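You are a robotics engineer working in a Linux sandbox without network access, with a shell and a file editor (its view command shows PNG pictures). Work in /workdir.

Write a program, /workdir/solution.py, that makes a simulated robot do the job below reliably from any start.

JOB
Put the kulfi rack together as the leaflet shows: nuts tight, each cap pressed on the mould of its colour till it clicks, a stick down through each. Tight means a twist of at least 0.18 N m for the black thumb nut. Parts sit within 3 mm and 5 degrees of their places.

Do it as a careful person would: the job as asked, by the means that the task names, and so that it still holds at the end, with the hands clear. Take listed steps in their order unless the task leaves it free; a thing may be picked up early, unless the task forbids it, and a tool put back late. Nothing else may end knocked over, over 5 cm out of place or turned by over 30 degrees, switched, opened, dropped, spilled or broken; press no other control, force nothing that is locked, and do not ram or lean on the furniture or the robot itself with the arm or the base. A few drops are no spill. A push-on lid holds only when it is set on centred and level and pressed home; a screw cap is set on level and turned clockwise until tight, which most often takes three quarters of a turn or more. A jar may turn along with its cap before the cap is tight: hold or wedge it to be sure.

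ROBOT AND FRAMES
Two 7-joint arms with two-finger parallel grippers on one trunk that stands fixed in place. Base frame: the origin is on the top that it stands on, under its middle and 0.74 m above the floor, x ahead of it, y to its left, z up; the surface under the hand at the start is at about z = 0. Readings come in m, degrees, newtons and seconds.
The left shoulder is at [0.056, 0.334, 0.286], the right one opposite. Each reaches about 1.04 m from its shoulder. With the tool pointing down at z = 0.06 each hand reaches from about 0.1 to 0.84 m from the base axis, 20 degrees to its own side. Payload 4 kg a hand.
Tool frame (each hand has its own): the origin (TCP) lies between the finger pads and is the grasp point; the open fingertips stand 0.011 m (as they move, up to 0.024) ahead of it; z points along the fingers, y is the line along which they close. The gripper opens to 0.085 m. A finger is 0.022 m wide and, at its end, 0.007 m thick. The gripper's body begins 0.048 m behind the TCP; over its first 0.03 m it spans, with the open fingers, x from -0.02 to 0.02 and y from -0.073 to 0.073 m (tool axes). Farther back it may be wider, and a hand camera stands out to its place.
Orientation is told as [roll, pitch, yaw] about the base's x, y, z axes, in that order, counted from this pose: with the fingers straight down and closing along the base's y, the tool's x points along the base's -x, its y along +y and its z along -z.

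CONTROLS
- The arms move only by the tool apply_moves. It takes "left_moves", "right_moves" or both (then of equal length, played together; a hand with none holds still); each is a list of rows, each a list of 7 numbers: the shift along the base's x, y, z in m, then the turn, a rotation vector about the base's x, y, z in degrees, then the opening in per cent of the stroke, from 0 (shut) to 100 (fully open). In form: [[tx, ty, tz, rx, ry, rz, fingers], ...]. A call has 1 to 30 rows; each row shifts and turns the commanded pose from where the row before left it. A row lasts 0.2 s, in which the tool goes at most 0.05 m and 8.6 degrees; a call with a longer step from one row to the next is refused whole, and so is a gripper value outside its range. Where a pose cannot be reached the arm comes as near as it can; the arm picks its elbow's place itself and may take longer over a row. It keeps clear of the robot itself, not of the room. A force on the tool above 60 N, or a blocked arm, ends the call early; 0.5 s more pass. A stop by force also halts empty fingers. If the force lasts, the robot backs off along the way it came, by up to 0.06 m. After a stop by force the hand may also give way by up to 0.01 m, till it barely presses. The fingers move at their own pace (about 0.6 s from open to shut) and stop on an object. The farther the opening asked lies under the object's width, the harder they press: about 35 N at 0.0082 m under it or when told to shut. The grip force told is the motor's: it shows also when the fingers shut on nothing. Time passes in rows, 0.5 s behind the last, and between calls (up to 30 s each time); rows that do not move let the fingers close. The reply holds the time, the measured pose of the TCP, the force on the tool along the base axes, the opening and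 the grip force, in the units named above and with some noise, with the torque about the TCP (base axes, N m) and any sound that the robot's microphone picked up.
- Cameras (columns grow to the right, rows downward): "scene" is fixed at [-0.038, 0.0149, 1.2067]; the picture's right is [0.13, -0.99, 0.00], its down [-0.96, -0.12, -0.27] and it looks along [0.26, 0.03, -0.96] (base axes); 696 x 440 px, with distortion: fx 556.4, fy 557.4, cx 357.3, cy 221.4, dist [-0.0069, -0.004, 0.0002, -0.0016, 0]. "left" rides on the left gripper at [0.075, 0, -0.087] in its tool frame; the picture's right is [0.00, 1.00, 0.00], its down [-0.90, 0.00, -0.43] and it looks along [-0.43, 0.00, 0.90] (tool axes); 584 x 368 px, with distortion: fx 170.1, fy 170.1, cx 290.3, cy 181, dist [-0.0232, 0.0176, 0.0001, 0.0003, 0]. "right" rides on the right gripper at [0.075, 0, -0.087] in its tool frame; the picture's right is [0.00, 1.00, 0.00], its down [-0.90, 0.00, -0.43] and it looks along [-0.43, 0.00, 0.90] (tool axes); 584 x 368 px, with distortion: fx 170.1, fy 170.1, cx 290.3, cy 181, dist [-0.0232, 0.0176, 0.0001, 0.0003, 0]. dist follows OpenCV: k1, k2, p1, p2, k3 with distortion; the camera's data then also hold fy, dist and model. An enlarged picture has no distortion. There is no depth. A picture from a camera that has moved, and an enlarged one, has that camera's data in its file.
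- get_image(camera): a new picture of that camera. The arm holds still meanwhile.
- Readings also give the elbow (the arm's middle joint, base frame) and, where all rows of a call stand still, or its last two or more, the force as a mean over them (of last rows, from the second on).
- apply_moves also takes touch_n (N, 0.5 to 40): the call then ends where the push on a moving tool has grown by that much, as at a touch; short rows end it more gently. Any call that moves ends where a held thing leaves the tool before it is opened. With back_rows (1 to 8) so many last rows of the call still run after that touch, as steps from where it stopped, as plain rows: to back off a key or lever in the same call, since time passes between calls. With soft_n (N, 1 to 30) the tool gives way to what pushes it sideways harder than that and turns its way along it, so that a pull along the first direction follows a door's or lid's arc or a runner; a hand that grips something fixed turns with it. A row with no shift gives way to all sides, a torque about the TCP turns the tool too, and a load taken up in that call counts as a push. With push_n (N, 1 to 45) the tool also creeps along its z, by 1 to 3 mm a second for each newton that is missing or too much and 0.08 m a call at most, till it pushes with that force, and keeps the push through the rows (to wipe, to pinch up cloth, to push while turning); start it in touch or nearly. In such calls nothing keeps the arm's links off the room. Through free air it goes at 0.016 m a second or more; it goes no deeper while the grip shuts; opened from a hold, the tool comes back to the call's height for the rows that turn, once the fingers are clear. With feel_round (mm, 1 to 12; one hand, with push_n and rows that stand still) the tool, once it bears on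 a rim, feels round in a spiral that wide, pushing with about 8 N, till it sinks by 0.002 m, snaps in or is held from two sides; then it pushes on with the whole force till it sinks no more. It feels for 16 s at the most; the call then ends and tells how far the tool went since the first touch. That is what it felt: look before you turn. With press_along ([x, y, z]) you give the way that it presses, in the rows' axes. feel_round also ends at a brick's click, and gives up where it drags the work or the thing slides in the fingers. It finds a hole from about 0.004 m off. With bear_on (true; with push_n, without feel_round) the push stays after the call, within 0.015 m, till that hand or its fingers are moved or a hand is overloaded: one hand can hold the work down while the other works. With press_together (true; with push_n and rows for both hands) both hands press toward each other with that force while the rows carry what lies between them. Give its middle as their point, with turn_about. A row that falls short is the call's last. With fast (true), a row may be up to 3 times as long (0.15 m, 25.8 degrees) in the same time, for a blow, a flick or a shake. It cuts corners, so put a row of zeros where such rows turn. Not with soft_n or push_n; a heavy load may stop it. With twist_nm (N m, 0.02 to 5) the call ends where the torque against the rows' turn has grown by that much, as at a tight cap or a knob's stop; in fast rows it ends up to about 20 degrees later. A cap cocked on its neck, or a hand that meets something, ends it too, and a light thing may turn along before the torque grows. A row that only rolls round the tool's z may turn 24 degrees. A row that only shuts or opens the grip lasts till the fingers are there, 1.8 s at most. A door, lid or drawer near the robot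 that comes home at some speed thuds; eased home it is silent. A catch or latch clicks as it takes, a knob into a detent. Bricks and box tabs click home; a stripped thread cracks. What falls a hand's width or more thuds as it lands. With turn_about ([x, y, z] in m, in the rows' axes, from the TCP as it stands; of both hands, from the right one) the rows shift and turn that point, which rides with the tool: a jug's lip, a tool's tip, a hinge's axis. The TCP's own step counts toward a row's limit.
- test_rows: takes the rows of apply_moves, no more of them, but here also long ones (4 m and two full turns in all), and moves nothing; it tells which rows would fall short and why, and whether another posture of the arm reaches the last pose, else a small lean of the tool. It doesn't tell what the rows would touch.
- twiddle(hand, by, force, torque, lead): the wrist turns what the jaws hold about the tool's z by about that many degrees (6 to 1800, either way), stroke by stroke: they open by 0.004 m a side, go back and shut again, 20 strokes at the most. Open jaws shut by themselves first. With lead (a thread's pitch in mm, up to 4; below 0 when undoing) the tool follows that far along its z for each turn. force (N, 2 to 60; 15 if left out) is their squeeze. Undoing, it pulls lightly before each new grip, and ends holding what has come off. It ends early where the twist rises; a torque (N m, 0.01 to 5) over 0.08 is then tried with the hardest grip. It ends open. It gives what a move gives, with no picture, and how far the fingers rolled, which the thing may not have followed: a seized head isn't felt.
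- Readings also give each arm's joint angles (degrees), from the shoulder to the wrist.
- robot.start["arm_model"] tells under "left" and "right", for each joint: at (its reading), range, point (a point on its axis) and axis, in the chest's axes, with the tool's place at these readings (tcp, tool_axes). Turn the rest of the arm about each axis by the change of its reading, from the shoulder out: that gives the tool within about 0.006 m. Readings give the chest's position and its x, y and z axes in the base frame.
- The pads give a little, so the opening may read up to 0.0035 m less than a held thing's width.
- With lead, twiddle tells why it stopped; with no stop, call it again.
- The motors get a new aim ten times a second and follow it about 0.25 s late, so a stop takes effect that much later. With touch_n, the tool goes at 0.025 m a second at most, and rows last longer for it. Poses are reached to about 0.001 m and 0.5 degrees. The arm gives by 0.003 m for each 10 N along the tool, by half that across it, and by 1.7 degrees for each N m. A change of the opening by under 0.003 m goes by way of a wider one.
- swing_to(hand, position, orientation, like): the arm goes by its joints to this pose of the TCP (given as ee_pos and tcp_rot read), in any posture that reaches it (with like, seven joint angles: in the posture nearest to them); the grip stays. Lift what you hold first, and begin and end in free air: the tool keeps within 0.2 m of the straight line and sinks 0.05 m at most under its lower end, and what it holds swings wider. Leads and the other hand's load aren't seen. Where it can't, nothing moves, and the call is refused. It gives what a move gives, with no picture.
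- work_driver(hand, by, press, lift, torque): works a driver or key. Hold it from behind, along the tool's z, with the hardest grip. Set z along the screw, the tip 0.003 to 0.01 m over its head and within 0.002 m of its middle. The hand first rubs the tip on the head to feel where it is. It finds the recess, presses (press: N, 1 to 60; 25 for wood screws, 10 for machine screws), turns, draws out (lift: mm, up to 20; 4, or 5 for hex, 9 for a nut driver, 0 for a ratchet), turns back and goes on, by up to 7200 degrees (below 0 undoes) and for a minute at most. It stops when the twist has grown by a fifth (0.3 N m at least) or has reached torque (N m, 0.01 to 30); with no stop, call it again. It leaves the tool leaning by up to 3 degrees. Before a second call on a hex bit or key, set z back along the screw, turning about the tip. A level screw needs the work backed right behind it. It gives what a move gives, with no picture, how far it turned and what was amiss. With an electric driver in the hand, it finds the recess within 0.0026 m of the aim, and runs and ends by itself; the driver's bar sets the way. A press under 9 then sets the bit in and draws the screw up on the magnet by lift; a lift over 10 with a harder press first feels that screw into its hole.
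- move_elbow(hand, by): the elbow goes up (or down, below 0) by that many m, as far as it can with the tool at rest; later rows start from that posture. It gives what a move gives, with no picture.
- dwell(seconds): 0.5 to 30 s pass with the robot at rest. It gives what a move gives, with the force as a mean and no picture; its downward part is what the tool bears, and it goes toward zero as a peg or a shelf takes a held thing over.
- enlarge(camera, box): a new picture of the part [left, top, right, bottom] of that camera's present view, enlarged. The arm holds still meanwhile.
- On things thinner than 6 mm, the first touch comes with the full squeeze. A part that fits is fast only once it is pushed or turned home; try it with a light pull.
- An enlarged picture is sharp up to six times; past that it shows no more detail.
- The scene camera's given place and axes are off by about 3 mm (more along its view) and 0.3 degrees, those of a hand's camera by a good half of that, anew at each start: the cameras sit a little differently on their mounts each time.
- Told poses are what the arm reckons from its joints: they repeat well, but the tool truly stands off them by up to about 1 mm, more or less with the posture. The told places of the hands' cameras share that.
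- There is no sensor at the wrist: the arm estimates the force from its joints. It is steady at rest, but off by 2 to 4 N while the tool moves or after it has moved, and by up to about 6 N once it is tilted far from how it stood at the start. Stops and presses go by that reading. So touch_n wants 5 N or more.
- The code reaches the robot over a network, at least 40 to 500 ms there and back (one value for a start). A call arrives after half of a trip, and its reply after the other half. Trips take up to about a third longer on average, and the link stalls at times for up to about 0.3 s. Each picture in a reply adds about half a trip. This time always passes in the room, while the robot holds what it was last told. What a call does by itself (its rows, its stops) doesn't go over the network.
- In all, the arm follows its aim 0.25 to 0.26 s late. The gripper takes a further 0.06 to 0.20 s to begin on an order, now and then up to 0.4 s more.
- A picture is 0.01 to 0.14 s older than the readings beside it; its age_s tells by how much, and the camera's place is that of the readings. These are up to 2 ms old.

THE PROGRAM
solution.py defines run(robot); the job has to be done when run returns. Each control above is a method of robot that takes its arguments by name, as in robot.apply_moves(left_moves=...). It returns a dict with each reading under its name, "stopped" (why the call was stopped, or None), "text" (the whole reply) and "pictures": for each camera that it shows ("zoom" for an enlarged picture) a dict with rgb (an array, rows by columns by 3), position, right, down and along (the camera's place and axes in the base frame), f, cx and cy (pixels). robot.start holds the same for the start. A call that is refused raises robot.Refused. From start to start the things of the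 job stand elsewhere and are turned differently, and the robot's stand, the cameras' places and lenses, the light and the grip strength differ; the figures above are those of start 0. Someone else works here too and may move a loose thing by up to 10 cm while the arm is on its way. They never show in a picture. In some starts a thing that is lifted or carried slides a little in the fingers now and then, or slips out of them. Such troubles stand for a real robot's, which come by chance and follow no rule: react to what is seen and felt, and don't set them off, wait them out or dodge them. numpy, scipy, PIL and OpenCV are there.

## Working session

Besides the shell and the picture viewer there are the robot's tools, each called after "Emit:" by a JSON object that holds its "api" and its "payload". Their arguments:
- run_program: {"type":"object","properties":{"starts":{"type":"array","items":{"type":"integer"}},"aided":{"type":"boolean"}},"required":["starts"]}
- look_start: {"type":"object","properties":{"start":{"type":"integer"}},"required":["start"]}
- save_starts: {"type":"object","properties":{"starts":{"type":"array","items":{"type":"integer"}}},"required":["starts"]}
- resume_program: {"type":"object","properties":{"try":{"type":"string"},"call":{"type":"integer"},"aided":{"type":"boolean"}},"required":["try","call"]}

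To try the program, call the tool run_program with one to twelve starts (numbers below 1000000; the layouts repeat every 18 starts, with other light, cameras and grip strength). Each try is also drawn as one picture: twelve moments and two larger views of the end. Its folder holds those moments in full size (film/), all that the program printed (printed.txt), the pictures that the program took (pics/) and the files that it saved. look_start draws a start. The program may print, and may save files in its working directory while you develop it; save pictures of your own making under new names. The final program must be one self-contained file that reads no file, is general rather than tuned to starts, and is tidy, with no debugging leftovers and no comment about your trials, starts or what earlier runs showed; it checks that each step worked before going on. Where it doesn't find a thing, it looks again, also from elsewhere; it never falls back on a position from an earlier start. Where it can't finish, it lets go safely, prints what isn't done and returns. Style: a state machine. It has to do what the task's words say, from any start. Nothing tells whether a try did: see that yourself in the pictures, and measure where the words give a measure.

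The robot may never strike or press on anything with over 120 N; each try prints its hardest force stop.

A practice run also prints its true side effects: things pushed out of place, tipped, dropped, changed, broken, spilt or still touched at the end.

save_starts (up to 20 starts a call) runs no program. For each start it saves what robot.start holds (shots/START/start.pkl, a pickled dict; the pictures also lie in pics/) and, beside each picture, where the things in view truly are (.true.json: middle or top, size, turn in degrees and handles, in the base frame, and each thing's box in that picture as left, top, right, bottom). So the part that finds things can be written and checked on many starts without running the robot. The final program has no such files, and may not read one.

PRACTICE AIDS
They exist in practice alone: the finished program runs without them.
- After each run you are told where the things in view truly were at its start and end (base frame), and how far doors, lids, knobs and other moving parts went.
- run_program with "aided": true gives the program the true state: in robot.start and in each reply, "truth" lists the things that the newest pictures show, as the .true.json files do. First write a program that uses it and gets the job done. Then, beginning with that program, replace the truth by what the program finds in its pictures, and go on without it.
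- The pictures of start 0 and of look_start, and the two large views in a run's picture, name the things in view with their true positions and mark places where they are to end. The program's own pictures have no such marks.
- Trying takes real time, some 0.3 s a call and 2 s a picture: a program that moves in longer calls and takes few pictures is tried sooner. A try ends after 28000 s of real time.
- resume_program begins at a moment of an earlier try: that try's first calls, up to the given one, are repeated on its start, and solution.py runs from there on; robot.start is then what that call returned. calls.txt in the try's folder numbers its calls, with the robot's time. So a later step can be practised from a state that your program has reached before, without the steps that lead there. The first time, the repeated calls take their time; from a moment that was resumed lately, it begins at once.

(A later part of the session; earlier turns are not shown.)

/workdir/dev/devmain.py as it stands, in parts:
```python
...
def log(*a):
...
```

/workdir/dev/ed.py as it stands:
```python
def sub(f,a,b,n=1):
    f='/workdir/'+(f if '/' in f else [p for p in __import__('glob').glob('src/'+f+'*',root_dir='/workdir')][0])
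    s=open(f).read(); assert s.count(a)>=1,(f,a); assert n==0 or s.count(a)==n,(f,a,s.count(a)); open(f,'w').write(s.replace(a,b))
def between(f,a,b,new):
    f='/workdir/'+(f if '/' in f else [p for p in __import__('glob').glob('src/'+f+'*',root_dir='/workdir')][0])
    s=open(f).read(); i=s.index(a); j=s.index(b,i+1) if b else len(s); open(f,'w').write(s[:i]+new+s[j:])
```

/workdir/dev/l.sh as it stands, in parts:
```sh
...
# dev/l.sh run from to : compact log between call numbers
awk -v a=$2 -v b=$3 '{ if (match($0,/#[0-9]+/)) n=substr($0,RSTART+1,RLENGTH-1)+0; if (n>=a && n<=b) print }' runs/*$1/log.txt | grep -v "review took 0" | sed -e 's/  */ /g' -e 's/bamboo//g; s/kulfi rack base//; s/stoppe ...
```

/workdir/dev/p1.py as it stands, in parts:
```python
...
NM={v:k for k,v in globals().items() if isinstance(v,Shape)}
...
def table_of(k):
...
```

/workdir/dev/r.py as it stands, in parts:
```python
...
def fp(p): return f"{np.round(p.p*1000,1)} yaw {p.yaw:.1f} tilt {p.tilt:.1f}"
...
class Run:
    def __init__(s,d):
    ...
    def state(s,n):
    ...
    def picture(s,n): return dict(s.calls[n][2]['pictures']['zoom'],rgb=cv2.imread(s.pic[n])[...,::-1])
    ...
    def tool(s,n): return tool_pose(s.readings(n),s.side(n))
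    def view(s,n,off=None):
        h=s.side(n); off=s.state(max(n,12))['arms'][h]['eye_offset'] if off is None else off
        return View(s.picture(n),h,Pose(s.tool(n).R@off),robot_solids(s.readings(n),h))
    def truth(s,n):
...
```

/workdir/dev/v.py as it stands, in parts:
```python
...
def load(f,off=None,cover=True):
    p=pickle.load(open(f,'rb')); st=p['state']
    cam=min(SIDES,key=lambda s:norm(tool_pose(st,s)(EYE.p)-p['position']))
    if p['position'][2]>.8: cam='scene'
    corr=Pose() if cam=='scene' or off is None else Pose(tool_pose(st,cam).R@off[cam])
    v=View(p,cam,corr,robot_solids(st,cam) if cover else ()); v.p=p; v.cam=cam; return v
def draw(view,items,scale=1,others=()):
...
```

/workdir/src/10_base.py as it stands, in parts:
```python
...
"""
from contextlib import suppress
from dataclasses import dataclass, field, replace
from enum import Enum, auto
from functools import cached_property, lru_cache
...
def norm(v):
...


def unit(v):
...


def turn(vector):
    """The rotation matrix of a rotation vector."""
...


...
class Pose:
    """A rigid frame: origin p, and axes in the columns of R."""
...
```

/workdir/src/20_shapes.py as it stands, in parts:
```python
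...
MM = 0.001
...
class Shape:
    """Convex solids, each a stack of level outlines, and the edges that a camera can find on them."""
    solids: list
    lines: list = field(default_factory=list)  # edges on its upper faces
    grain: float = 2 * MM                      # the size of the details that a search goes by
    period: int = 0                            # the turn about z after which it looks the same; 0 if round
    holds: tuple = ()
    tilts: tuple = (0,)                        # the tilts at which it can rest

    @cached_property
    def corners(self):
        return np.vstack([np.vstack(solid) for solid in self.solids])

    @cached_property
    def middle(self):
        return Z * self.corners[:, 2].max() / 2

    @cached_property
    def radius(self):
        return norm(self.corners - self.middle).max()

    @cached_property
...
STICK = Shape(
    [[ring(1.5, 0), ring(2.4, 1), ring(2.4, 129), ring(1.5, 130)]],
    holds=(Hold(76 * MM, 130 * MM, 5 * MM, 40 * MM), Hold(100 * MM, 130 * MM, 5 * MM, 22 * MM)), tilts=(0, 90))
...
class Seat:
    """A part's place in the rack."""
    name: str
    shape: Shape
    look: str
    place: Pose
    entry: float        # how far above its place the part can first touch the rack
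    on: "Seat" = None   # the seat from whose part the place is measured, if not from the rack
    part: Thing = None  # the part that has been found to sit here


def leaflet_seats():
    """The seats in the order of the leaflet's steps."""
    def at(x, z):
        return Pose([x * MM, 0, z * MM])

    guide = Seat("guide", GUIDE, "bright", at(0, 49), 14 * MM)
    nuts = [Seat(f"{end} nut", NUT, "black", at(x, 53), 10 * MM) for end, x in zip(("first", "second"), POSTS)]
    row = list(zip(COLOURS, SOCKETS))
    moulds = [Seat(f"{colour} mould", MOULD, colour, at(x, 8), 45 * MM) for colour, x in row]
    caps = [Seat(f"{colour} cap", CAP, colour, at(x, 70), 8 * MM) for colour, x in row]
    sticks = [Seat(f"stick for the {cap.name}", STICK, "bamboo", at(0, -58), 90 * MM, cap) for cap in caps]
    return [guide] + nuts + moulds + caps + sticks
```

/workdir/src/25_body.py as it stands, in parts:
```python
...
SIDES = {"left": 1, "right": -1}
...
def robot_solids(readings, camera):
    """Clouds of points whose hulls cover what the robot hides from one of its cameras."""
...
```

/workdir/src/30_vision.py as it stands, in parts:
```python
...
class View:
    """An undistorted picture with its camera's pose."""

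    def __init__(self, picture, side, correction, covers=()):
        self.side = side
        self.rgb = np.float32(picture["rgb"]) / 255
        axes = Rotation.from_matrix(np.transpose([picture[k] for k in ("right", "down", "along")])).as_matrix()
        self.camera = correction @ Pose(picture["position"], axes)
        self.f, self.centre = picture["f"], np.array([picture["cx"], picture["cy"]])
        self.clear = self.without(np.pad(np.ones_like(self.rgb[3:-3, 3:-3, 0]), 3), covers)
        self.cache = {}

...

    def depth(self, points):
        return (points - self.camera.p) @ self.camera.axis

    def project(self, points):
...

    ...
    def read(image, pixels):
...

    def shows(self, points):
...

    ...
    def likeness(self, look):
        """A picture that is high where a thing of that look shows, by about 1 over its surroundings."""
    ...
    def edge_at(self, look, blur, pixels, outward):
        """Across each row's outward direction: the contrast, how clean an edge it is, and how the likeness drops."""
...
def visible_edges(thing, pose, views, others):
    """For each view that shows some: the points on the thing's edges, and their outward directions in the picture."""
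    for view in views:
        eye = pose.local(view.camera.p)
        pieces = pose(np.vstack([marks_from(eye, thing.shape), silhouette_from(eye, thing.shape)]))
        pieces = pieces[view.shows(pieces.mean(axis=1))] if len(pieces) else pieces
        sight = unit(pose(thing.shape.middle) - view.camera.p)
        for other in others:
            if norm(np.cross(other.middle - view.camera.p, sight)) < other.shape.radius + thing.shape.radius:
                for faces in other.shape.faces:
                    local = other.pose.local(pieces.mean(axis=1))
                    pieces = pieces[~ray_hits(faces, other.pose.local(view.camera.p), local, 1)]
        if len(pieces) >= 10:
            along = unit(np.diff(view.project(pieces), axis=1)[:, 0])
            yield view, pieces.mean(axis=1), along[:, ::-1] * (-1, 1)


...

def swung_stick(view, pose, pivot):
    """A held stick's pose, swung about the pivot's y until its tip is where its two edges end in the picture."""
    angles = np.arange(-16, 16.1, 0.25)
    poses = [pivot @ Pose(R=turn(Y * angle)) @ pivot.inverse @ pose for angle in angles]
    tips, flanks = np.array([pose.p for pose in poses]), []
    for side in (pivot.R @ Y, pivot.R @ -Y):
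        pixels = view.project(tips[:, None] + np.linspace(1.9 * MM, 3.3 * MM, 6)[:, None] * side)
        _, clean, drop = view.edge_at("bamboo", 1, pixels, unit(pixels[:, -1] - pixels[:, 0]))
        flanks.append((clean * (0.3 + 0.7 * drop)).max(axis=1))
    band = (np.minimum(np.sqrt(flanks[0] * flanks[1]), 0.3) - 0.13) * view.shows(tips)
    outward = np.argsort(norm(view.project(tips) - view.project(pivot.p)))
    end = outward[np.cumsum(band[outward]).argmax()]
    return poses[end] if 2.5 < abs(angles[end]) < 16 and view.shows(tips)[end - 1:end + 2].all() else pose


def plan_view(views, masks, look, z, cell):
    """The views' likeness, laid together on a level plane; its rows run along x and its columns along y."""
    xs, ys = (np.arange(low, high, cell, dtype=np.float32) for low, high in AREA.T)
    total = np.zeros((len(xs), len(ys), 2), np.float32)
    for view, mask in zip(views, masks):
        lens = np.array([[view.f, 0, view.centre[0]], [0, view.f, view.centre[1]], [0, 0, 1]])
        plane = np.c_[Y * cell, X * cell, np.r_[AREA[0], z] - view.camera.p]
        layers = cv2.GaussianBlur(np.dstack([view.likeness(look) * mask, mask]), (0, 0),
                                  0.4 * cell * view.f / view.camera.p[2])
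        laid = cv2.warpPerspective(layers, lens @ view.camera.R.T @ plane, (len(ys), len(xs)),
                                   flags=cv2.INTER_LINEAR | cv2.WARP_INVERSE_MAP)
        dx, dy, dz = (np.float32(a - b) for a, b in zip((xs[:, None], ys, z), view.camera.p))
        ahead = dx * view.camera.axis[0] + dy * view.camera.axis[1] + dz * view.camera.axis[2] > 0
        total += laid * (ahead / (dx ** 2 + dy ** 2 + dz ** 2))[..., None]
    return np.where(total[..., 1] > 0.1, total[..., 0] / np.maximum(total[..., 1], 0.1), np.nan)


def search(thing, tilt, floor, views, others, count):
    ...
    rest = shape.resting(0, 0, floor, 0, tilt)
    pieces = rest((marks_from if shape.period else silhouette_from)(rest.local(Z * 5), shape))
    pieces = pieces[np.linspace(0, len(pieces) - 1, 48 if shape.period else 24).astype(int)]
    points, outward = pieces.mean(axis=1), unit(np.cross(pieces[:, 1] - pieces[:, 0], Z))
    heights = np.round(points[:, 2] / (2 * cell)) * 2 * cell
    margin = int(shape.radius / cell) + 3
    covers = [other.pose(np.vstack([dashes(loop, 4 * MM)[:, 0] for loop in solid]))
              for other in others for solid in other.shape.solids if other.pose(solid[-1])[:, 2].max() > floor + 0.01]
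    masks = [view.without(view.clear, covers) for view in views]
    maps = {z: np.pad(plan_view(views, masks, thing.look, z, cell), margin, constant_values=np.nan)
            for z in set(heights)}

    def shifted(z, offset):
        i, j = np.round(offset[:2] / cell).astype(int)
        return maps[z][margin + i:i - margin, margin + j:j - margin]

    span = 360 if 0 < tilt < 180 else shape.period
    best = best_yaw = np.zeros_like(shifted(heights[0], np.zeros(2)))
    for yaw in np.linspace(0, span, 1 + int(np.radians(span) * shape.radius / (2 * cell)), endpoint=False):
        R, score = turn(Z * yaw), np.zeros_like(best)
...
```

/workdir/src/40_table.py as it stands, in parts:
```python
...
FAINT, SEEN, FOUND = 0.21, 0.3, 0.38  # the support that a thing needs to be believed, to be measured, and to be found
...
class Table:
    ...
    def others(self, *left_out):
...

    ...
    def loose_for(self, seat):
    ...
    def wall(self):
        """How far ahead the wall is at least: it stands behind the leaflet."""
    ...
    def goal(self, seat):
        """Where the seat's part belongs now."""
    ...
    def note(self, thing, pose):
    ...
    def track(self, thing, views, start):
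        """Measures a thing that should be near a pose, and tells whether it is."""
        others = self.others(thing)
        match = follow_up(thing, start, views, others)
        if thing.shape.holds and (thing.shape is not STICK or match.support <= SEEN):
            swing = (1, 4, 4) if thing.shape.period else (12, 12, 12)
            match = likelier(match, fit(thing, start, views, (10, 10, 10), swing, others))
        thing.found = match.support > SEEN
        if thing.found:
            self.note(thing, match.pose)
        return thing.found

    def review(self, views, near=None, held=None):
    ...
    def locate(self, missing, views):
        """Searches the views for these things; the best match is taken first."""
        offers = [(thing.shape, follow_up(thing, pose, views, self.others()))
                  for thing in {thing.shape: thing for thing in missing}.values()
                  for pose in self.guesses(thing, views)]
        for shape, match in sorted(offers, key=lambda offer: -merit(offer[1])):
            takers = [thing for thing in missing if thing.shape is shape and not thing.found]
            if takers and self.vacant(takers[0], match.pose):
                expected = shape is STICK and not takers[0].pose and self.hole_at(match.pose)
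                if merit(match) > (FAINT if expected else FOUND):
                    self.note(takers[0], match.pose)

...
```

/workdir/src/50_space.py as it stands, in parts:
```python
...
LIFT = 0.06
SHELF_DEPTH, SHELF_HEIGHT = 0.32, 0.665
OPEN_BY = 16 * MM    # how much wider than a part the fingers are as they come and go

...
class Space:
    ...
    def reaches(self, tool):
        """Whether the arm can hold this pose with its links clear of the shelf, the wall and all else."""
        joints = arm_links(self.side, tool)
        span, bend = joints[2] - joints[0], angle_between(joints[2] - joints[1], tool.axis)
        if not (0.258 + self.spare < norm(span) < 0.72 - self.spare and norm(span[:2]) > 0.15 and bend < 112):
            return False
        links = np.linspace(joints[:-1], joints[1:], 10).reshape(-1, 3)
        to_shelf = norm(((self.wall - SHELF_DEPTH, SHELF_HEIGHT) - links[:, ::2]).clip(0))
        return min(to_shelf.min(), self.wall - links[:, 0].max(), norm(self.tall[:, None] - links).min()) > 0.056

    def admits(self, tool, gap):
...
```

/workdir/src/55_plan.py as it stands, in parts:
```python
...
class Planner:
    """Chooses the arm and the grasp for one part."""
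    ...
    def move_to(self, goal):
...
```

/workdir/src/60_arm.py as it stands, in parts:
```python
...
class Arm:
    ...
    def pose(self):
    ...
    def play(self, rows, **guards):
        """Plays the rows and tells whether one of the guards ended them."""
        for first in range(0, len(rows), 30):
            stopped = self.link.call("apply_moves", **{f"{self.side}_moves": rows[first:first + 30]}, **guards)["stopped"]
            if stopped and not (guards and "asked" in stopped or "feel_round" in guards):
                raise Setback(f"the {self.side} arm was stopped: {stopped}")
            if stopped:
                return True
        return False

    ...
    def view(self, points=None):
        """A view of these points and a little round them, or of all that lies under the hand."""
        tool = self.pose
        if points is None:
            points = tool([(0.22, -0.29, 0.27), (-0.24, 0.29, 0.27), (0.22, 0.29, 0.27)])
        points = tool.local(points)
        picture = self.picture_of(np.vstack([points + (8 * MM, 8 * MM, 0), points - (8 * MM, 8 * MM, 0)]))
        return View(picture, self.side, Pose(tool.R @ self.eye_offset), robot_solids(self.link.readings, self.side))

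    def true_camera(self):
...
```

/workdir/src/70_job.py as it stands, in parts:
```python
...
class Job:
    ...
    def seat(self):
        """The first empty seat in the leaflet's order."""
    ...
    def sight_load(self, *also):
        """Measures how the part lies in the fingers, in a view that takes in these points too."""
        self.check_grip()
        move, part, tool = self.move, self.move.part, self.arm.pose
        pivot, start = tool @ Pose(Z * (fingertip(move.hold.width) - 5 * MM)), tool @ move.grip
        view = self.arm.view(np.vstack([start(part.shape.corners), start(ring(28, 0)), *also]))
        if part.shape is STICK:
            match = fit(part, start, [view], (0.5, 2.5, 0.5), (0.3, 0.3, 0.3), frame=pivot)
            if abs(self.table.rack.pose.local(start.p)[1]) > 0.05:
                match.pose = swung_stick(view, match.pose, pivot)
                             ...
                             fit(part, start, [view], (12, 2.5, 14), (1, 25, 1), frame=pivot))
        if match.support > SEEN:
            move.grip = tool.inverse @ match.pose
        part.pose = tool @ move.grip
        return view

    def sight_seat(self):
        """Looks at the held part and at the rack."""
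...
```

```bash
cd /workdir && sed -n 405,590p runs/029_start11/log.txt | grep -v "review took 0" | sed -e 's/  */ /g' -e 's/bamboo//g; s/kulfi rack base//; s/stopped in row.*asked.*/STOP/; s/stopped in row.*as was.*/STOP/; s/apply_moves//; s/heard None//; s/black thumb//; s/kulfi//' | cut -c1-170 | head -110
```

```text
 #533  {'touch_n': 7} -> [287.6 -47.4 133.1] yaw -130.8 tilt 165.5 F [0.0, 0.6, 2.4] w 0.0048 g 31.0 q3 -24.7  stop 
 #534  {'touch_n': 7} -> [288. -47. 126.5] yaw -130.8 tilt 165.4 F [-1.9, 1.4, 8.1] w 0.0048 g 30.1 q3 -24.4  stop 
[929s #534] RELEASE stick for the pink cap
[932s #536] VERIFY stick for the pink cap
 #538 fit RACK bright (8, 8, 3) s 0.66 n 395 d [ 0.2 -0. -0.5] [ 280.3 -136.5 -0.1] yaw -93.3 tilt 0.3 |  err [-2.8 0.5 0.2] tilt 0
 #538 fit STICK  (8, 8, 1) s 0.69 n 104 d [-0.9 -0.8 0.1] [285.2 -49.8 12.2] yaw -93.3 tilt 1.3 |  stick err [-2.9 -0.8 0.2] tilt 2
[932s #538] CHOOSE stick for the green cap
 plan 1.4s right cost 3.2 w 0.005 pick [ 254.6 -379.8 119.4] yaw -154.8 tilt 166.3 place [ 284. -104.6 127.3] yaw -131.6 tilt 165.2 spot None
[932s #538] REACH stick for the green cap
 #541 fit STICK  (8, 8, 1) s 0.71 n 206 d [ 0.2 -0.3 -0. ] [ 252.9 -380.1 4. ] yaw 0.0 tilt 1.4 |  stick err [-4.6 -0.6 0. ] tilt 1
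 #542 fit BROWN_TRAY dark (8, 8, 3) s 0.71 n 398 d [-0.9 1.7 -0.1] [ 243.3 -449.4 -0.4] yaw -88.4 tilt 0.1 | no truth near
 #544 fit STICK  (8, 8, 1) s 0.75 n 208 d [ 0.7 -1.6 -0. ] [ 252.7 -380.2 3.6] yaw -88.5 tilt 1.3 |  stick err [-2.9 0.3 -0.4] tilt 1
 #545 fit BROWN_TRAY dark (8, 8, 3) s 0.71 n 389 d [ 0.1 -0.1 0.1] [ 243.5 -449.5 -0.3] yaw -88.4 tilt 0.1 | no truth near
 #547  {'touch_n': 7} -> [ 257.3 -377. 119. ] yaw -155.0 tilt 165.0 F [-1.2, 0.5, 1.5] w 0.0209 g 0.0 q3 -6.1  stop 
[946s #550] GRASP stick for the green cap
[949s #552] CARRY stick for the green cap
[951s #553] AIM stick for the green cap
 #554  {} -> [193. -99.3 241.5] yaw -131.6 tilt 165.3 F [-2.2, -0.7, 1.7] w 0.0 g 27.1 q3 -31.7 heard thud stop 
 !! SETBACK the stick for the green cap is not in the fingers {'left': [-49.4, 14.1, 20.4, 102.2, -5.3, 64.7, 5.9], 'right': [31.0, 12.4, -31.7, 109.6, 3.4, 74.2, -15.9]}
[953s #554] RECOVER stick for the green cap
 #555  {} -> [193.4 -99.3 241.4] yaw -131.6 tilt 165.3 F [-1.5, -0.6, 1.6] w 0.0209 g 0.0 q3 -31.7 heard thud stop 
 review STICK  [ 96.2 -235.9 2.4] yaw 58.9 tilt 90.0 s 0.72
 review took 4.3
[954s #557] CHOOSE stick for the green cap
 plan 1.6s left cost 19.6 w 0.005 pick [ 162.8 -125.4 25.4] yaw -121.1 tilt 145.0 place [ 293.3 -103.6 141.1] yaw 18.4 tilt 125.3 spot None
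[954s #557] REACH stick for the green cap
 #563 fit STICK  (8, 8, 1) s 0.69 n 272 d [ 3.2 -1.8 -0. ] [ 99.4 -237.7 1. ] yaw 58.9 tilt 88.8 |  stick err [ 0.9 -0. 0.4] tilt 90
 #565 fit STICK  (8, 8, 1) s 0.76 n 271 d [-0.3 -0.6 0. ] [ 99.1 -238.3 0.8] yaw 58.9 tilt 88.6 |  stick err [ 0.6 -0.7 0.4] tilt 90
 #567  {'touch_n': 7} -> [ 165.1 -128.3 26.2] yaw -120.9 tilt 146.4 F [-1.0, 0.8, -2.1] w 0.0204 g 0.0 q3 -41.1  stop 
 #570  {'touch_n': 7} -> [ 165.3 -128.1 26.2] yaw -121.1 tilt 146.3 F [-1.4, 1.0, -1.6] w 0.0204 g 0.1 q3 -41.0  stop STOP
[982s #570] GRASP stick for the green cap
[985s #572] CARRY stick for the green cap
 #575 move_elbow -> [ 302.1 -101. 257.1] yaw 18.6 tilt 125.4 F [-1.0, -1.2, -2.0] w 0.0048 g 30.8 q3 -2.2  stop 
[996s #575] AIM stick for the green cap
 #577 fit STICK  (0.5, 2.5, 0.5) s 0.00 n 0 d [0. 0. 0.] [ 192. -102.4 126.9] yaw 18.7 tilt 0.4 |  stick err [ 0.6 -0.3 -1.1] tilt 179
 #578 fit RACK bright (8, 8, 3) s 0.00 n 0 d [0. 0. 0.] [ 280.3 -136.5 -0.1] yaw -93.3 tilt 0.3 |  err [-2.8 0.5 0.2] tilt 0
 !! SETBACK the rack is not where it was expected {'left': [38.9, 38.8, -3.7, 86.2, -43.4, 88.9, 133.7], 'right': [-37.3, 15.2, 36.0, 102.4, -9.8, 65.6, 11.1]}
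[998s #578] RECOVER stick for the green cap
 #580 fit STICK  (0.5, 2.5, 0.5) s 0.31 n 32 d [-0.2 0.8 -0. ] [ 192.2 -102.3 180. ] yaw 18.7 tilt 0.4 |  stick err [ 0.8 0.8 -1. ] tilt 179
 review RACK bright MISSING
 review took 1.5
[1000s #581] REDIRECT stick for the green cap
[1000s #581] CARRY stick for the green cap
[1005s #582] SET_DOWN stick for the green cap
 #583 fit STICK  (0.5, 2.5, 0.5) s 0.36 n 133 d [-0.2 0.7 0. ] [481.3 180.2 117.7] yaw 17.8 tilt 90.0 |  stick err [ 3.4 3.4 12.7] tilt 103
 #585  {'touch_n': 7} -> [363.8 141. 26.9] yaw 17.9 tilt 158.4 F [-1.9, -0.9, 1.7] w 0.0048 g 30.7 q3 30.9  stop STOP
[1010s #585] RELEASE stick for the green cap
[1012s #587] CHOOSE stick for the green cap
[1012s #587] SURVEY stick for the green cap
 #599 swing_to -> [220.1 679.6 250.3] yaw -114.8 tilt 179.7 F [-1.2, -0.4, -1.0] w 0.0852 g 0.1 q3 2.4  stop 
 review RACK bright [ 281.3 -137.6 -0.1] yaw -93.7 tilt 0.0 s 0.48
 review CAP pink [286.9 -51. 70. ] yaw -93.7 tilt 0.0 s 0.53
 review MOULD pink [286.9 -50.7 7.9] yaw -93.7 tilt 0.0 s 0.49
 review CAP green [ 283.2 -108.6 69.9] yaw -93.7 tilt 0.0 s 0.61
 review MOULD green [ 283.2 -108.6 7.9] yaw -93.7 tilt 0.0 s 0.53
 review CAP orange [ 279.4 -166.5 69.9] yaw -93.7 tilt 0.0 s 0.59
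 review MOULD orange [ 279.4 -166.5 7.9] yaw -93.7 tilt 0.0 s 0.51
 review CAP blue [ 275.7 -224.4 69.9] yaw -93.7 tilt 0.0 s 0.71
 review MOULD blue [ 275.7 -224.4 7.9] yaw -93.7 tilt 0.0 s 0.61
 review STICK  [286.9 -51. 12. ] yaw -93.7 tilt 0.0 s 0.48
 review NUT black [289.3 -12.8 52.9] yaw -93.7 tilt 0.0 s 0.70
 review NUT black [ 273.3 -262.3 52.9] yaw -93.7 tilt 0.0 s 0.66
 review took 5.5
[1054s #610] CHOOSE stick for the green cap
 plan 2.4s right cost 3.8 w 0.005 pick [ 257.7 -423.8 118.5] yaw -126.2 tilt 178.4 place [ 283.2 -108.6 126.4] yaw -160.2 tilt 180.0 spot None
[1054s #610] REACH stick for the green cap
 #614 fit STICK  (8, 8, 1) s 0.74 n 207 d [-1.6 4.3 0. ] [ 254.5 -418.8 4.1] yaw -88.7 tilt 0.5 |  stick err [-2.2 -0.4 0.1] tilt 0
 #615 fit BROWN_TRAY dark (8, 8, 3) s 0.72 n 359 d [-1.2 -0.4 -0. ] [ 242.2 -449.8 -0.3] yaw -88.5 tilt 0.1 | no truth near
 #617 fit STICK  (8, 8, 1) s 0.70 n 207 d [1.6 0.9 0.1] [ 255.2 -417.3 3.8] yaw -88.4 tilt 1.2 |  stick err [-2. 0.3 -0.2] tilt 0
 #618 fit BROWN_TRAY dark (8, 8, 3) s 0.71 n 357 d [-0.1 0.2 0.2] [ 242.1 -449.6 -0.1] yaw -88.4 tilt 0.1 | no truth near
 #620  {'touch_n': 7} -> [ 253.3 -419.3 118.6] yaw -126.1 tilt 179.6 F [-0.6, 0.7, 1.4] w 0.0209 g 0.1 q3 -2.2  stop 
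[1074s #621] GRASP stick for the green cap
[1077s #623] CARRY stick for the green cap
[1080s #624] AIM stick for the green cap
 #626 fit STICK  (0.5, 2.5, 0.5) s 0.63 n 147 d [-0.4 1.2 -0. ] [ 192.6 -101.8 126.1] yaw -160.4 tilt 0.2 |  stick err [-2.5 -0. 12.1] tilt 0
 #627 fit RACK bright (8, 8, 3) s 0.61 n 706 d [-0.3 1.4 0. ] [ 281. -136.1 -0.1] yaw -93.1 tilt 0.0 |  err [-2. 0.9 0.2] tilt 0
 #627 fit CAP green (8, 8, 1) s 0.79 n 186 d [-0.3 0. 0.1] [ 282.3 -107.1 70. ] yaw -93.1 tilt 0.0 | green mould cap err [-1.7 0.9 -0. ] tilt 0
 #627 fit CAP green (10, 10, 10) s 0.80 n 186 d [-0.4 0.1 0.8] [ 282.1 -107.1 70.7] yaw -93.1 tilt 0.6 | green mould cap err [-1.8 0.9 0.7] tilt 0
 #630 fit STICK  (0.5, 2.5, 0.5) s 0.65 n 153 d [-0. 0. 0.] [ 283.5 -106.8 120. ] yaw -160.3 tilt 0.3 |  stick err [ 0.3 1. 12. ] tilt 4
 #631 fit RACK bright (8, 8, 3) s 0.69 n 441 d [-0.4 -0. 0.5] [ 280.6 -136.1 0.4] yaw -93.2 tilt 0.0 |  err [-2.4 0.9 0.7] tilt 0
 #631 fit CAP green (8, 8, 1) s 0.76 n 180 d [-0. 0. 0.1] [ 282.2 -107.2 70.5] yaw -93.2 tilt 0.0 | green mould cap err [-1.8 0.8 0.5] tilt 0
 #631 fit CAP green (10, 10, 10) s 0.77 n 180 d [-0.1 -0.1 1. ] [ 282.2 -107.1 71.4] yaw -93.2 tilt 0.8 | green mould cap err [-1.8 0.7 1.4] tilt 0
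[1085s #631] INSERT stick for the green cap
 #636  {'touch_n': 7} -> [ 283.8 -107.2 220.2] yaw -160.3 tilt 176.1 F [-0.7, 0.4, 2.6] w 0.0048 g 31.2 q3 -36.4  stop STOP
 #637  {'touch_n': 7} -> [ 283.1 -107.5 219.7] yaw -160.3 tilt 176.1 F [0.0, 0.2, 2.1] w 0.0048 g 31.1 q3 -36.3  stop STOP
 #640  {'touch_n': 7} -> [ 280.2 -108.4 207.3] yaw -160.3 tilt 176.1 F [-1.3, 0.5, 2.1] w 0.0048 g 31.2 q3 -36.0  stop STOP
 #641  {'touch_n': 7} -> [ 280.5 -108.2 206.8] yaw -160.3 tilt 176.1 F [-0.9, 1.6, 1.7] w 0.0048 g 31.1 q3 -36.0  stop STOP
 #649  {'touch_n': 7} -> [ 287.4 -106.4 205.6] yaw -160.2 tilt 175.9 F [0.3, 1.0, 2.1] w 0.0048 g 31.3 q3 -35.4  stop STOP
 #650  {'touch_n': 7} -> [ 288.3 -106.3 204.1] yaw -160.2 tilt 175.9 F [-2.5, 0.5, 0.7] w 0.0048 g 31.2 q3 -35.3  stop STOP
 #654  {'touch_n': 7} -> [ 274.9 -109.5 132.9] yaw -160.2 tilt 175.7 F [-3.3, -0.5, 5.3] w 0.0048 g 30.9 q3 -32.0  stop 
 #655  {'touch_n': 7} -> [ 275.2 -109.2 125. ] yaw -160.2 tilt 175.7 F [-3.9, -0.3, 4.9] w 0.0048 g 31.1 q3 -31.3  stop 
[1115s #655] RELEASE stick for the green cap
[1118s #657] VERIFY stick for the green cap
 #659 fit RACK bright (8, 8, 3) s 0.68 n 306 d [ 0.4 -0.3 -0.1] [ 281. -136.4 0.4] yaw -93.2 tilt 0.0 |  err [-2. 0.6 0.6] tilt 0
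 #659 fit STICK  (8, 8, 1) s 0.04 n 102 d [ 2.2 -2.2 -0. ] [ 283.8 -108.8 12.5] yaw -93.2 tilt 1.1 | green mould cap err [-0.2 -1.6 -4.5] tilt 0
 #659 fit STICK  (10, 10, 10) s 0.07 n 106 d [ 4.1 -3.5 -0.9] [ 281.7 -107.4 11.8] yaw -93.1 tilt 5.4 | green mould cap err [ 1.7 -3. -5.5] tilt 0
 !! SETBACK the stick for the green cap is not where it was expected {'left': [-63.4, 13.8, 2.5, 101.6, -0.4, 64.7, 0.7], 'right': [15.9, 15.3, -34.3, 117.4, 8.8, 53.8, -
[1118s #659] RECOVER stick for the green cap
 review STICK  [ 213.5 -608.4 6.5] yaw 74.0 tilt 90.1 s 0.68
 review took 4.1
[1120s #662] CHOOSE stick for the green cap
 plan 5.3s right cost 15.1 w 0.005 pick [359.4 141.4 25.4] yaw -162.2 tilt 145.0 place [281.1 -94.9 141.6] yaw -83.4 tilt 125.0 spot None
[1120s #662] REACH stick for the green cap
 #665 fit STICK  (8, 8, 1) s 0.48 n 271 d [-0. -0.4 0. ] [482.3 180.3 2.7] yaw 17.7 tilt 90.1 |  stick err [2.4 1.5 0.6] tilt 90
 #667 fit STICK  (8, 8, 1) s 0.59 n 272 d [ 0.1 -0.1 0. ] [482.5 180.1 3. ] yaw 17.6 tilt 90.4 |  stick err [2.6 1.4 0.6] tilt 90
 #669  {'touch_n': 7} -> [359.4 141.4 26. ] yaw -162.3 tilt 144.5 F [-0.3, 1.2, 3.6] w 0.0209 g 0.1 q3 9.7  stop 
 #671  {'touch_n': 7} -> [359.1 141.2 26. ] yaw -162.3 tilt 144.6 F [-0.1, 1.2, 1.9] w 0.0209 g 0.0 q3 9.6  stop STOP
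[1140s #671] GRASP stick for the green cap
[1143s #673] CARRY stick for the green cap
[1148s #675] AIM stick for the green cap
```

```bash
cd /workdir && cat dev/shelf.py | head -40; sed -n 590,600p runs/029_start11/log.txt | cut -c1-330; sed -n 575,590p runs/029_start11/log.txt | cut -c1-220
```

```text
exec(open('/workdir/dev/r.py').read())
for d in sys.argv[1:]:
    r=Run(d); w=r.state(100)['table'].wall(); out=[]
    for n,(name,kw,a) in r.calls.items():
        for s in SIDES:
            if s+'_elbow' in a and n>0 and r.side(n)==s:
                e=np.array(a[s+'_elbow']); L=np.vstack([np.linspace(shoulder(s),e,20),np.linspace(e,tool_pose(a,s)(-Z*HAND_LENGTH),20)])
                dd=norm(((w-.32,.665)-L[:,::2]).clip(0)); out.append((round(float(dd.min()),3),n,name,s,L[dd.argmin()].round(2).tolist(),a[s+'_ee_pos'],a[s+'_joint angles'][:4]))
    for o in sorted(out)[:3]: print(d,round(w,3),r.state(o[1]-1)['step'],*o)
  !! SETBACK the left arm was stopped: stopped in row 12 (left hand): the arm was blocked (forearm on something outside); the commanded pose is now the measured one {'left': [-29.1, 36.7, -6.3, 115.5, -66.6, 97.7, -26.5], 'right': [-39.9, 14.7, 32.5, 102.6, -8.6, 65.2, 10.1]}
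[1339s #785] RECOVER stick for the blue cap
      #787 fit STICK bamboo (0.5, 2.5, 0.5) s 0.51 n 215 d [-0.4  0.  -0. ] [420.9 161.9 229.6] yaw -90.3 tilt 0.6 | bamboo stick err [ 0.2 -0.1 -0.4] tilt 179
    review took 0.0
[1340s #788] REDIRECT stick for the blue cap
[1340s #788] CARRY stick for the blue cap
    #789 apply_moves {} -> [420.4 183.8 344.6] yaw -90.1 tilt 90.3 F [0.4, -0.4, -4.0] w 0.0048 g 31.3 q3 -6.2 heard None stop stopped in row 2 (left hand): the arm was blocked (forearm on something outside); the commanded pose is now the measured one
  !! SETBACK the left arm was stopped: stopped in row 2 (left hand): the arm was blocked (forearm on something outside); the commanded pose is now the measured one {'left': [-29.0, 36.7, -6.2, 115.8, -66.8, 97.5, -26.5], 'right': [-39.9, 14.7, 32.5, 102.6, -8.6, 65.2, 10.1]}
[1342s #789] RECOVER stick for the blue cap
      #791 fit STICK bamboo (0.5, 2.5, 0.5) s 0.53 n 214 d [-0.3  0.  -0. ] [420.3 161.4 228.9] yaw -90.0 tilt 0.4 | bamboo stick err [-0.2  0.4 -0.1] tilt 180
    review took 0.1
[1253s #745] CHOOSE stick for the blue cap
    plan 5.6s None
[1253s #745] SURVEY stick for the blue cap
    review took 1.1
[1304s #769] CHOOSE stick for the blue cap
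    plan 4.0s left cost 15.3 w 0.005 pick [ 179.6 -159.3   25.5] yaw -117.8 tilt 179.7 place [420.  175.5 115. ] yaw -90.0 tilt 90.0 spot [420. 160.   0.] yaw -117.8 tilt 0.0
[1304s #769] REACH stick for the blue cap
    review took 0.1
      #773 fit STICK bamboo (8, 8, 1) s 0.65 n 271 d [ 4.   1.7 -0.1] [237.2 -55.7   2.8] yaw -117.7 tilt 90.4 | bamboo stick err [-0.   0.8  0.4] tilt 90
      #775 fit STICK bamboo (8, 8, 1) s 0.61 n 272 d [ 0.4 -0.3 -0.1] [237.5 -55.9   2.6] yaw -117.6 tilt 90.2 | bamboo stick err [0.4 0.5 0.3] tilt 90
    #777 apply_moves {'touch_n': 7} -> [ 184.2 -157.6   25.7] yaw -117.5 tilt 179.7 F [-1.1, 0.7, 1.0] w 0.0209 g 0.1 q3 -22.3 heard None stop 
    #781 apply_moves {'touch_n': 7} -> [ 183.6 -158.    24.5] yaw -117.5 tilt 179.7 F [-1.2, 0.8, 1.6] w 0.0209 g 0.1 q3 -22.1 heard None stop stopped in row 5 (left hand): the force on the tool changed by as much as was
[1327s #781] GRASP stick for the blue cap
[1330s #783] CARRY stick for the blue cap
    #785 apply_moves {} -> [420.5 184.4 345.2] yaw -90.2 tilt 90.3 F [-0.3, 0.3, -4.9] w 0.0048 g 31.4 q3 -6.3 heard None stop stopped in row 12 (left hand): the arm was blocked (forearm on something outside); the comman
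  !! SETBACK the left arm was stopped: stopped in row 12 (left hand): the arm was blocked (forearm on something outside); the commanded pose is now the measured one {'left': [-29.1, 36.7, -6.3, 115.5, -66.6, 97.7, -26.5]
```

```bash
cd /workdir && cat > /tmp/a.py <<'E'
exec(open('/workdir/dev/v.py').read())
for k in range(18):
    s=pickle.load(open(f'/workdir/shots/{k}/start.pkl','rb'))
    print(k,[ (np.round(s[h+'_ee_pos'],2).tolist(), np.round(s[h+'_elbow'],2).tolist()) for h in SIDES])
E
OMP_NUM_THREADS=1 python /tmp/a.py
```

```text
0 [([0.46, 0.29, 0.26], [0.23, 0.49, 0.64]), ([0.44, -0.13, 0.3], [0.21, -0.34, 0.68])]
1 [([0.42, 0.19, 0.28], [0.17, 0.35, 0.69]), ([0.43, -0.15, 0.27], [0.21, -0.34, 0.68])]
2 [([0.46, 0.07, 0.26], [0.24, 0.27, 0.66]), ([0.47, -0.27, 0.27], [0.26, -0.5, 0.61])]
3 [([0.41, 0.48, 0.31], [0.14, 0.33, 0.7]), ([0.37, 0.04, 0.28], [0.18, -0.19, 0.66])]
4 [([0.54, 0.08, 0.29], [0.3, 0.28, 0.63]), ([0.47, -0.41, 0.33], [0.22, -0.59, 0.58])]
5 [([0.43, 0.16, 0.3], [0.2, 0.36, 0.68]), ([0.47, -0.27, 0.27], [0.26, -0.51, 0.61])]
6 [([0.48, 0.26, 0.25], [0.21, 0.37, 0.68]), ([0.45, -0.08, 0.22], [0.25, -0.28, 0.66])]
7 [([0.36, 0.1, 0.35], [0.13, 0.3, 0.7]), ([0.48, -0.26, 0.31], [0.25, -0.48, 0.63])]
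8 [([0.38, -0.0, 0.25], [0.18, 0.21, 0.67]), ([0.28, -0.75, 0.25], [0.16, -0.48, 0.67])]
9 [([0.54, 0.05, 0.29], [0.29, 0.24, 0.62]), ([0.43, -0.33, 0.28], [0.22, -0.56, 0.6])]
10 [([0.44, 0.12, 0.27], [0.22, 0.31, 0.68]), ([0.34, -0.15, 0.33], [0.09, -0.33, 0.71])]
11 [([0.46, 0.05, 0.22], [0.26, 0.27, 0.65]), ([0.44, -0.4, 0.24], [0.22, -0.19, 0.65])]
12 [([0.47, 0.28, 0.29], [0.2, 0.45, 0.66]), ([0.43, -0.16, 0.29], [0.2, -0.35, 0.68])]
13 [([0.44, 0.12, 0.28], [0.21, 0.32, 0.68]), ([0.4, -0.23, 0.33], [0.15, -0.42, 0.69])]
14 [([0.54, 0.09, 0.3], [0.3, 0.29, 0.63]), ([0.43, -0.33, 0.32], [0.2, -0.55, 0.61])]
15 [([0.44, 0.13, 0.31], [0.2, 0.32, 0.68]), ([0.48, -0.25, 0.3], [0.26, -0.47, 0.63])]
16 [([0.42, 0.18, 0.3], [0.17, 0.35, 0.69]), ([0.47, -0.27, 0.25], [0.22, -0.42, 0.66])]
17 [([0.37, -0.05, 0.26], [0.19, 0.19, 0.66]), ([0.48, -0.58, 0.26], [0.25, -0.38, 0.66])]
```

```bash
cd /workdir && cp -r src /tmp/src_029 && cat > /tmp/e1.py <<'E'
exec(open('/workdir/dev/ed.py').read())
sub('10','from contextlib import suppress\n','from contextlib import suppress\nfrom copy import copy\n')
# --- views that leave things out
between('30','    def __init__(self, picture, side, correction, covers=()):','    def depth(self, points):','''    def __init__(self, picture, side, correction):
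        self.side = side
        self.rgb = np.float32(picture["rgb"]) / 255
        self.logs = np.log(cv2.GaussianBlur(self.rgb, (0, 0), 0.7) + 0.04)
        axes = Rotation.from_matrix(np.transpose([picture[k] for k in ("right", "down", "along")])).as_matrix()
        self.camera = correction @ Pose(picture["position"], axes)
        self.f, self.centre = picture["f"], np.array([picture["cx"], picture["cy"]])
        self.clear = np.pad(np.ones_like(self.rgb[3:-3, 3:-3, 0]), 3)
        self.cache = {}

    def without(self, solids):
        """The same view, less what these clouds of points cover."""
        view = copy(self)
        view.clear = self.clear.copy()
        for points in solids:
            points = points[self.depth(points) > 0.02]
            if len(points):
                cv2.fillConvexPoly(view.clear, cv2.convexHull(np.int32(self.project(points).round())), 0)
        return view

''')
sub('30','''    @cached_property
    def logs(self):
        return np.log(cv2.GaussianBlur(self.rgb, (0, 0), 0.7) + 0.04)

''','')
sub('30','def plan_view(views, masks, look, z, cell):','def plan_view(views, look, z, cell):')
sub('30','    for view, mask in zip(views, masks):\n','    for view in views:\n')
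sub('30','np.dstack([view.likeness(look) * mask, mask])','np.dstack([view.likeness(look) * view.clear, view.clear])')
sub('30','''    masks = [view.without(view.clear, covers) for view in views]
    maps = {z: np.pad(plan_view(views, masks, thing.look, z, cell), margin, constant_values=np.nan)
            for z in set(heights)}
''','''    views = [view.without(covers) for view in views]
    maps = {z: np.pad(plan_view(views, thing.look, z, cell), margin, constant_values=np.nan) for z in set(heights)}
''')
sub('60','''        return View(picture, self.side, Pose(tool.R @ self.eye_offset), robot_solids(self.link.readings, self.side))
''','''        view = View(picture, self.side, Pose(tool.R @ self.eye_offset))
        return view.without(robot_solids(self.link.readings, self.side))
''')
sub('40','''        """Searches the views for these things; the best match is taken first."""
''','''        """Searches the views for these things; the best match is taken first."""
        if missing and missing[0].shape is STICK:
            # A standing stick looks like one that lies farther off, so the known ones are left out with a margin.
            known = [thing.pose(STICK.corners * (3, 3, 1)) for thing in self.others() if thing.shape is STICK]
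            views = [view.without(known) for view in views]
''')
sub('40','''        thing.found = match.support > SEEN
        if thing.found:
            self.note(thing, match.pose)
        return thing.found
''','''        if match.support > SEEN:
            self.note(thing, match.pose)
        elif match.shown:
            thing.found = False
        return match.support > SEEN
''')
# --- slid or swung
between('30','def swung_stick(','def plan_view','''def swung_stick(view, pose, pivot, slide):
    """A held stick's pose, swung about the pivot's y until its tip is where its two edges end in the picture.

    To one camera, sliding looks like swinging: a stick that seems too long by no more than `slide` is left as it is.
    """
    angles = np.arange(-16, 16.1, 0.25)
    poses = [pivot @ Pose(R=turn(Y * angle)) @ pivot.inverse @ pose for angle in angles]
    tips, flanks = np.array([pose.p for pose in poses]), []
    for side in (pivot.R @ Y, pivot.R @ -Y):
        pixels = view.project(tips[:, None] + np.linspace(1.9 * MM, 3.3 * MM, 6)[:, None] * side)
        _, clean, drop = view.edge_at("bamboo", 1, pixels, unit(pixels[:, -1] - pixels[:, 0]))
        flanks.append((clean * (0.3 + 0.7 * drop)).max(axis=1))
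    band = (np.minimum(np.sqrt(flanks[0] * flanks[1]), 0.3) - 0.13) * view.shows(tips)
    *lengths, shortest, longest = norm(view.project(np.vstack([tips, pose.p, pose(-Z * slide)])) - view.project(pivot.p))
    outward = np.argsort(lengths)
    end = outward[np.cumsum(band[outward]).argmax()]
    swung = 2.5 < abs(angles[end]) < 16 and not shortest < lengths[end] < longest
    return poses[end] if swung and view.shows(tips)[end - 1:end + 2].all() else pose


''')
sub('20','at(0, -58), 90 * MM, cap)','at(0, -58), 105 * MM, cap)')
sub('20','''    entry: float        # how far above its place the part can first touch the rack
''','''    entry: float        # how far above its place the hand has the part when it can first touch the rack
''')
# --- shelf
sub('50','SHELF_DEPTH, SHELF_HEIGHT = 0.32, 0.665\n','SHELF_DEPTH, SHELF_HEIGHT, SHELF_END_HEIGHT = 0.32, 0.672, 0.64  # its end panel, on the left, hangs lower\n')
sub('50','''        to_shelf = norm(((self.wall - SHELF_DEPTH, SHELF_HEIGHT) - links[:, ::2]).clip(0))
        return min(to_shelf.min(), self.wall - links[:, 0].max(), norm(self.tall[:, None] - links).min()) > 0.056
''','''        x, y, z = links.T
        ceiling = np.where(y > 0.33, SHELF_END_HEIGHT, SHELF_HEIGHT)
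        to_shelf = norm(np.c_[self.wall - SHELF_DEPTH - x, ceiling - z].clip(0)).min()
        return to_shelf > 0.06 and min(self.wall - x.max(), norm(self.tall[:, None] - links).min()) > 0.056
''')
E
python /tmp/e1.py && sed -i 's/v=View(p,cam,corr,robot_solids(st,cam) if cover else ());/v=View(p,cam,corr).without(robot_solids(st,cam) if cover else ());/' dev/v.py && sed -i 's/return View(s.picture(n),h,Pose(s.tool(n).R@off),robot_solids(s.readings(n),h))/return View(s.picture(n),h,Pose(s.tool(n).R@off)).without(robot_solids(s.readings(n),h))/' dev/r.py && (OMP_NUM_THREADS=1 python dev/p1.py 0 1 2 3 4 5 6 7 8 > /tmp/p1a.txt & OMP_NUM_THREADS=1 python dev/p1.py 9 10 11 12 13 14 15 16 17 > /tmp/p1b.txt; wait; cat /tmp/p1a.txt /tmp/p1b.txt)
```

```text
0 44s G:l5/6 N:l10/4>r0/1a210 N:r0/1a210 M:l0/0 M:r0/2 M:l0/0 M:l20/5 C:l15/4 C:r0/0 C:r0/0 C:r10/4 S:r0/0 S:r0/0 S:r0/0 S:r0/0
1 47s G:l0/4 N:r5/2>l0/1a210 N:r0/1a210 M:l0/1 M:l35/8 M:l0/1 M:r5/4 C:r0/2 C:l10/2 C:l0/1 C:l0/0 S:l0/1 S:r0/1 S:r0/0 S:r0/0
2 38s G:r30/9 N:r0/1a210 N:r0/1a210 M:l0/0 M:l5/1 M:r0/0 M:r0/0 C:r10/4 C:r0/1 C:l15/4 C:r15/6 S:r0/1 S:r0/1 S:r0/1 S:r0/1
3 32s G:l0/3 N:l0/3a210 N:l0/3a210 M:l30/7 M:l10/3 M:r5/3 M:l5/2 C:l0/1 C:r5/4 C:l0/0 C:l0/1 S:l0/0 S:l0/0 S:l0/0 S:l0/0
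4 110s G:r20/8 N:r0/1a210 N:r0/1>l10/11a75 M:r0/0 M:l0/1 M:l0/0 M:l15/4 C:r10/4 C:r0/0 C:l15/4 C:l0/1 S:r0/1 S:r0/1 S:r5/2 S:r15/4
5 58s G:l10/8 N:l0/2a210 N:r20/7>l0/1a210 M:NONE[0.496 0.239]->[0.4   0.079] M:r0/1 M:r0/0 M:l15/4 C:l0/0 C:r10/6 C:l0/0 C:r0/0 S:r0/1 S:r0/1 S:r0/0 S:r0/0
6 38s G:r30/10 N:r5/6>r0/1a210 N:r0/3a210 M:r20/5 M:l0/0 M:r0/2 M:l0/1 C:l5/1 C:l0/0 C:r0/0 C:r0/1 S:l0/2 S:r10/3 S:r10/3 S:r10/2
7 37s G:r5/6 N:l5/3>r0/1a210 N:r0/1a210 M:l0/0 M:r0/0 M:l0/1 M:r0/0 C:r0/1 C:l0/1 C:r0/2 C:r0/2 S:r0/0 S:r0/1 S:r0/1 S:r0/0
8 30s G:r5/5 N:r0/1a210 N:r0/2a210 M:l0/0 M:l0/0 M:r0/0 M:l0/1 C:r0/1 C:r0/0 C:r10/4 C:r0/1 S:r0/0 S:r0/1 S:r0/1 S:r0/0
9 115s G:l5/6 N:r0/1a210 N:r0/5a120 M:l0/1 M:l25/6 M:r0/0 M:l0/1 C:l0/0 C:r10/4 C:r0/1 C:r0/0 S:r0/0 S:r0/0 S:r0/0 S:r0/0
10 38s G:r5/6 N:r15/3>r0/1a210 N:r0/1a210 M:r0/0 M:r0/0 M:l0/1 M:l0/2 C:l0/0 C:l0/2 C:r5/2 C:r15/5 S:r0/1 S:r0/1 S:r0/1 S:r0/0
11 57s G:r25/8 N:r5/5>r0/1a210 N:r40/9>l0/2a210 M:l0/0 M:l0/0 M:r10/3 M:l0/1 C:r0/0 C:l30/7 C:r0/1 C:r0/1 S:r10/3 S:r10/3 S:r5/2 S:r0/1
12 39s G:l5/6 N:l0/1a210 N:l10/4>r0/1a210 M:r5/3 M:l0/1 M:r0/2 M:r0/0 C:l5/1 C:l0/0 C:l20/6 C:r0/1 S:r0/0 S:r0/0 S:r0/0 S:r0/0
13 25s G:r5/6 N:l0/2a210 N:r0/1a210 M:l0/0 M:l0/1 M:r0/1 M:r0/2 C:r0/0 C:r0/0 C:r0/0 C:r5/3 S:r0/0 S:r0/1 S:r0/1 S:r0/0
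14 20s G:r5/6 N:r0/1a210 N:r0/1a210 M:l0/0 M:l0/1 M:r0/1 M:r0/1 C:r0/0 C:l0/2 C:r0/0 C:r10/4 S:r0/1 S:r0/1 S:r0/1 S:r0/0
15 52s G:r25/9 N:r10/3>r0/1a210 N:l25/8>r0/1a210 M:r0/1 M:l0/1 M:l5/1 M:l0/1 C:r20/5 C:l5/2 C:l30/8 C:r0/0 S:r0/0 S:r0/0 S:r0/0 S:r0/0
16 40s G:r10/6 N:l20/6>r0/1a210 N:r0/1>l0/2a210 M:l0/1 M:r0/2 M:l15/4 M:l0/1 C:l5/1 C:l0/0 C:r0/0 C:l15/4 S:r0/0 S:r0/1 S:r0/1 S:r0/0
17 38s G:r10/6 N:r10/2>l0/1a210 N:r0/1a210 M:l0/0 M:r0/2 M:r0/1 M:l0/2 C:r15/4 C:r0/0 C:l0/1 C:r0/1 S:r0/1 S:r0/1 S:r0/1 S:r0/0
```

```bash
cd /workdir && cat > /tmp/a.py <<'E'
import sys; sys.argv=sys.argv[:1]
exec(open('/workdir/dev/p1.py').read())
tb=table_of(5); print([(NM[t.shape],t.pose.p.round(3),round(t.pose.yaw)) for t in tb.others() if t.shape.period], tb.wall())
exec(open('/workdir/dev/r.py').read())
r=Run('028_start5')
for n,name,b in r.states:
    if name=='choose':
        s=r.state(n); tb=s['table']; seat=next(x for x in tb.seats if not x.part)
        if seat.name=='pink mould':
            print([(NM[t.shape],t.pose.p.round(3),round(t.pose.yaw)) for t in tb.others() if t.shape.period], tb.wall())
            p=tb.loose_for(seat)[0]; m=Planner(tb,p,[]).move_to(tb.goal(seat)); print(fp(p.pose),m and (m.side,m.cost,fp(m.pick))); break
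E
OMP_NUM_THREADS=1 python /tmp/a.py; ls -d runs/*/ | while read d; do [ -f $d/rec.pkl ] && echo -n "$(basename $d) "; done
```

```text
[('LEAFLET', array([0.53 , 0.049, 0.   ]), -90), ('BASE', array([0.313, 0.079, 0.   ]), -180), ('GUIDE', array([ 0.275, -0.357,  0.02 ]), -86), ('BROWN_TRAY', array([ 0.339, -0.353,  0.   ]), -86)] 0.65
[('LEAFLET', array([ 0.604, -0.066, -0.   ]), -96), ('RACK', array([0.312, 0.078, 0.001]), -179), ('BLACK_TRAY', array([0.339, 0.284, 0.   ]), 91), ('BROWN_TRAY', array([ 0.336, -0.352,  0.   ]), -85)] 0.7417013121145842
[494.7 239.   -0. ] yaw -0.0 tilt 0.0 ('left', np.float64(0.15363512073418287), '[494.7 239.   75.8] yaw 169.3 tilt 180.0')
018_start14 018_start8 019_start8 020_start8 021_start8 022_start8 023_start1 023_start10 023_start13 023_start2 023_start3 023_start7 024_start4 025_start4 028_start0 028_start11 028_start15 028_start16 028_start4 028_start5 028_start6 028_start9 029_start1 029_start11 029_start12 029_start17 029_start4 029_start6 
```

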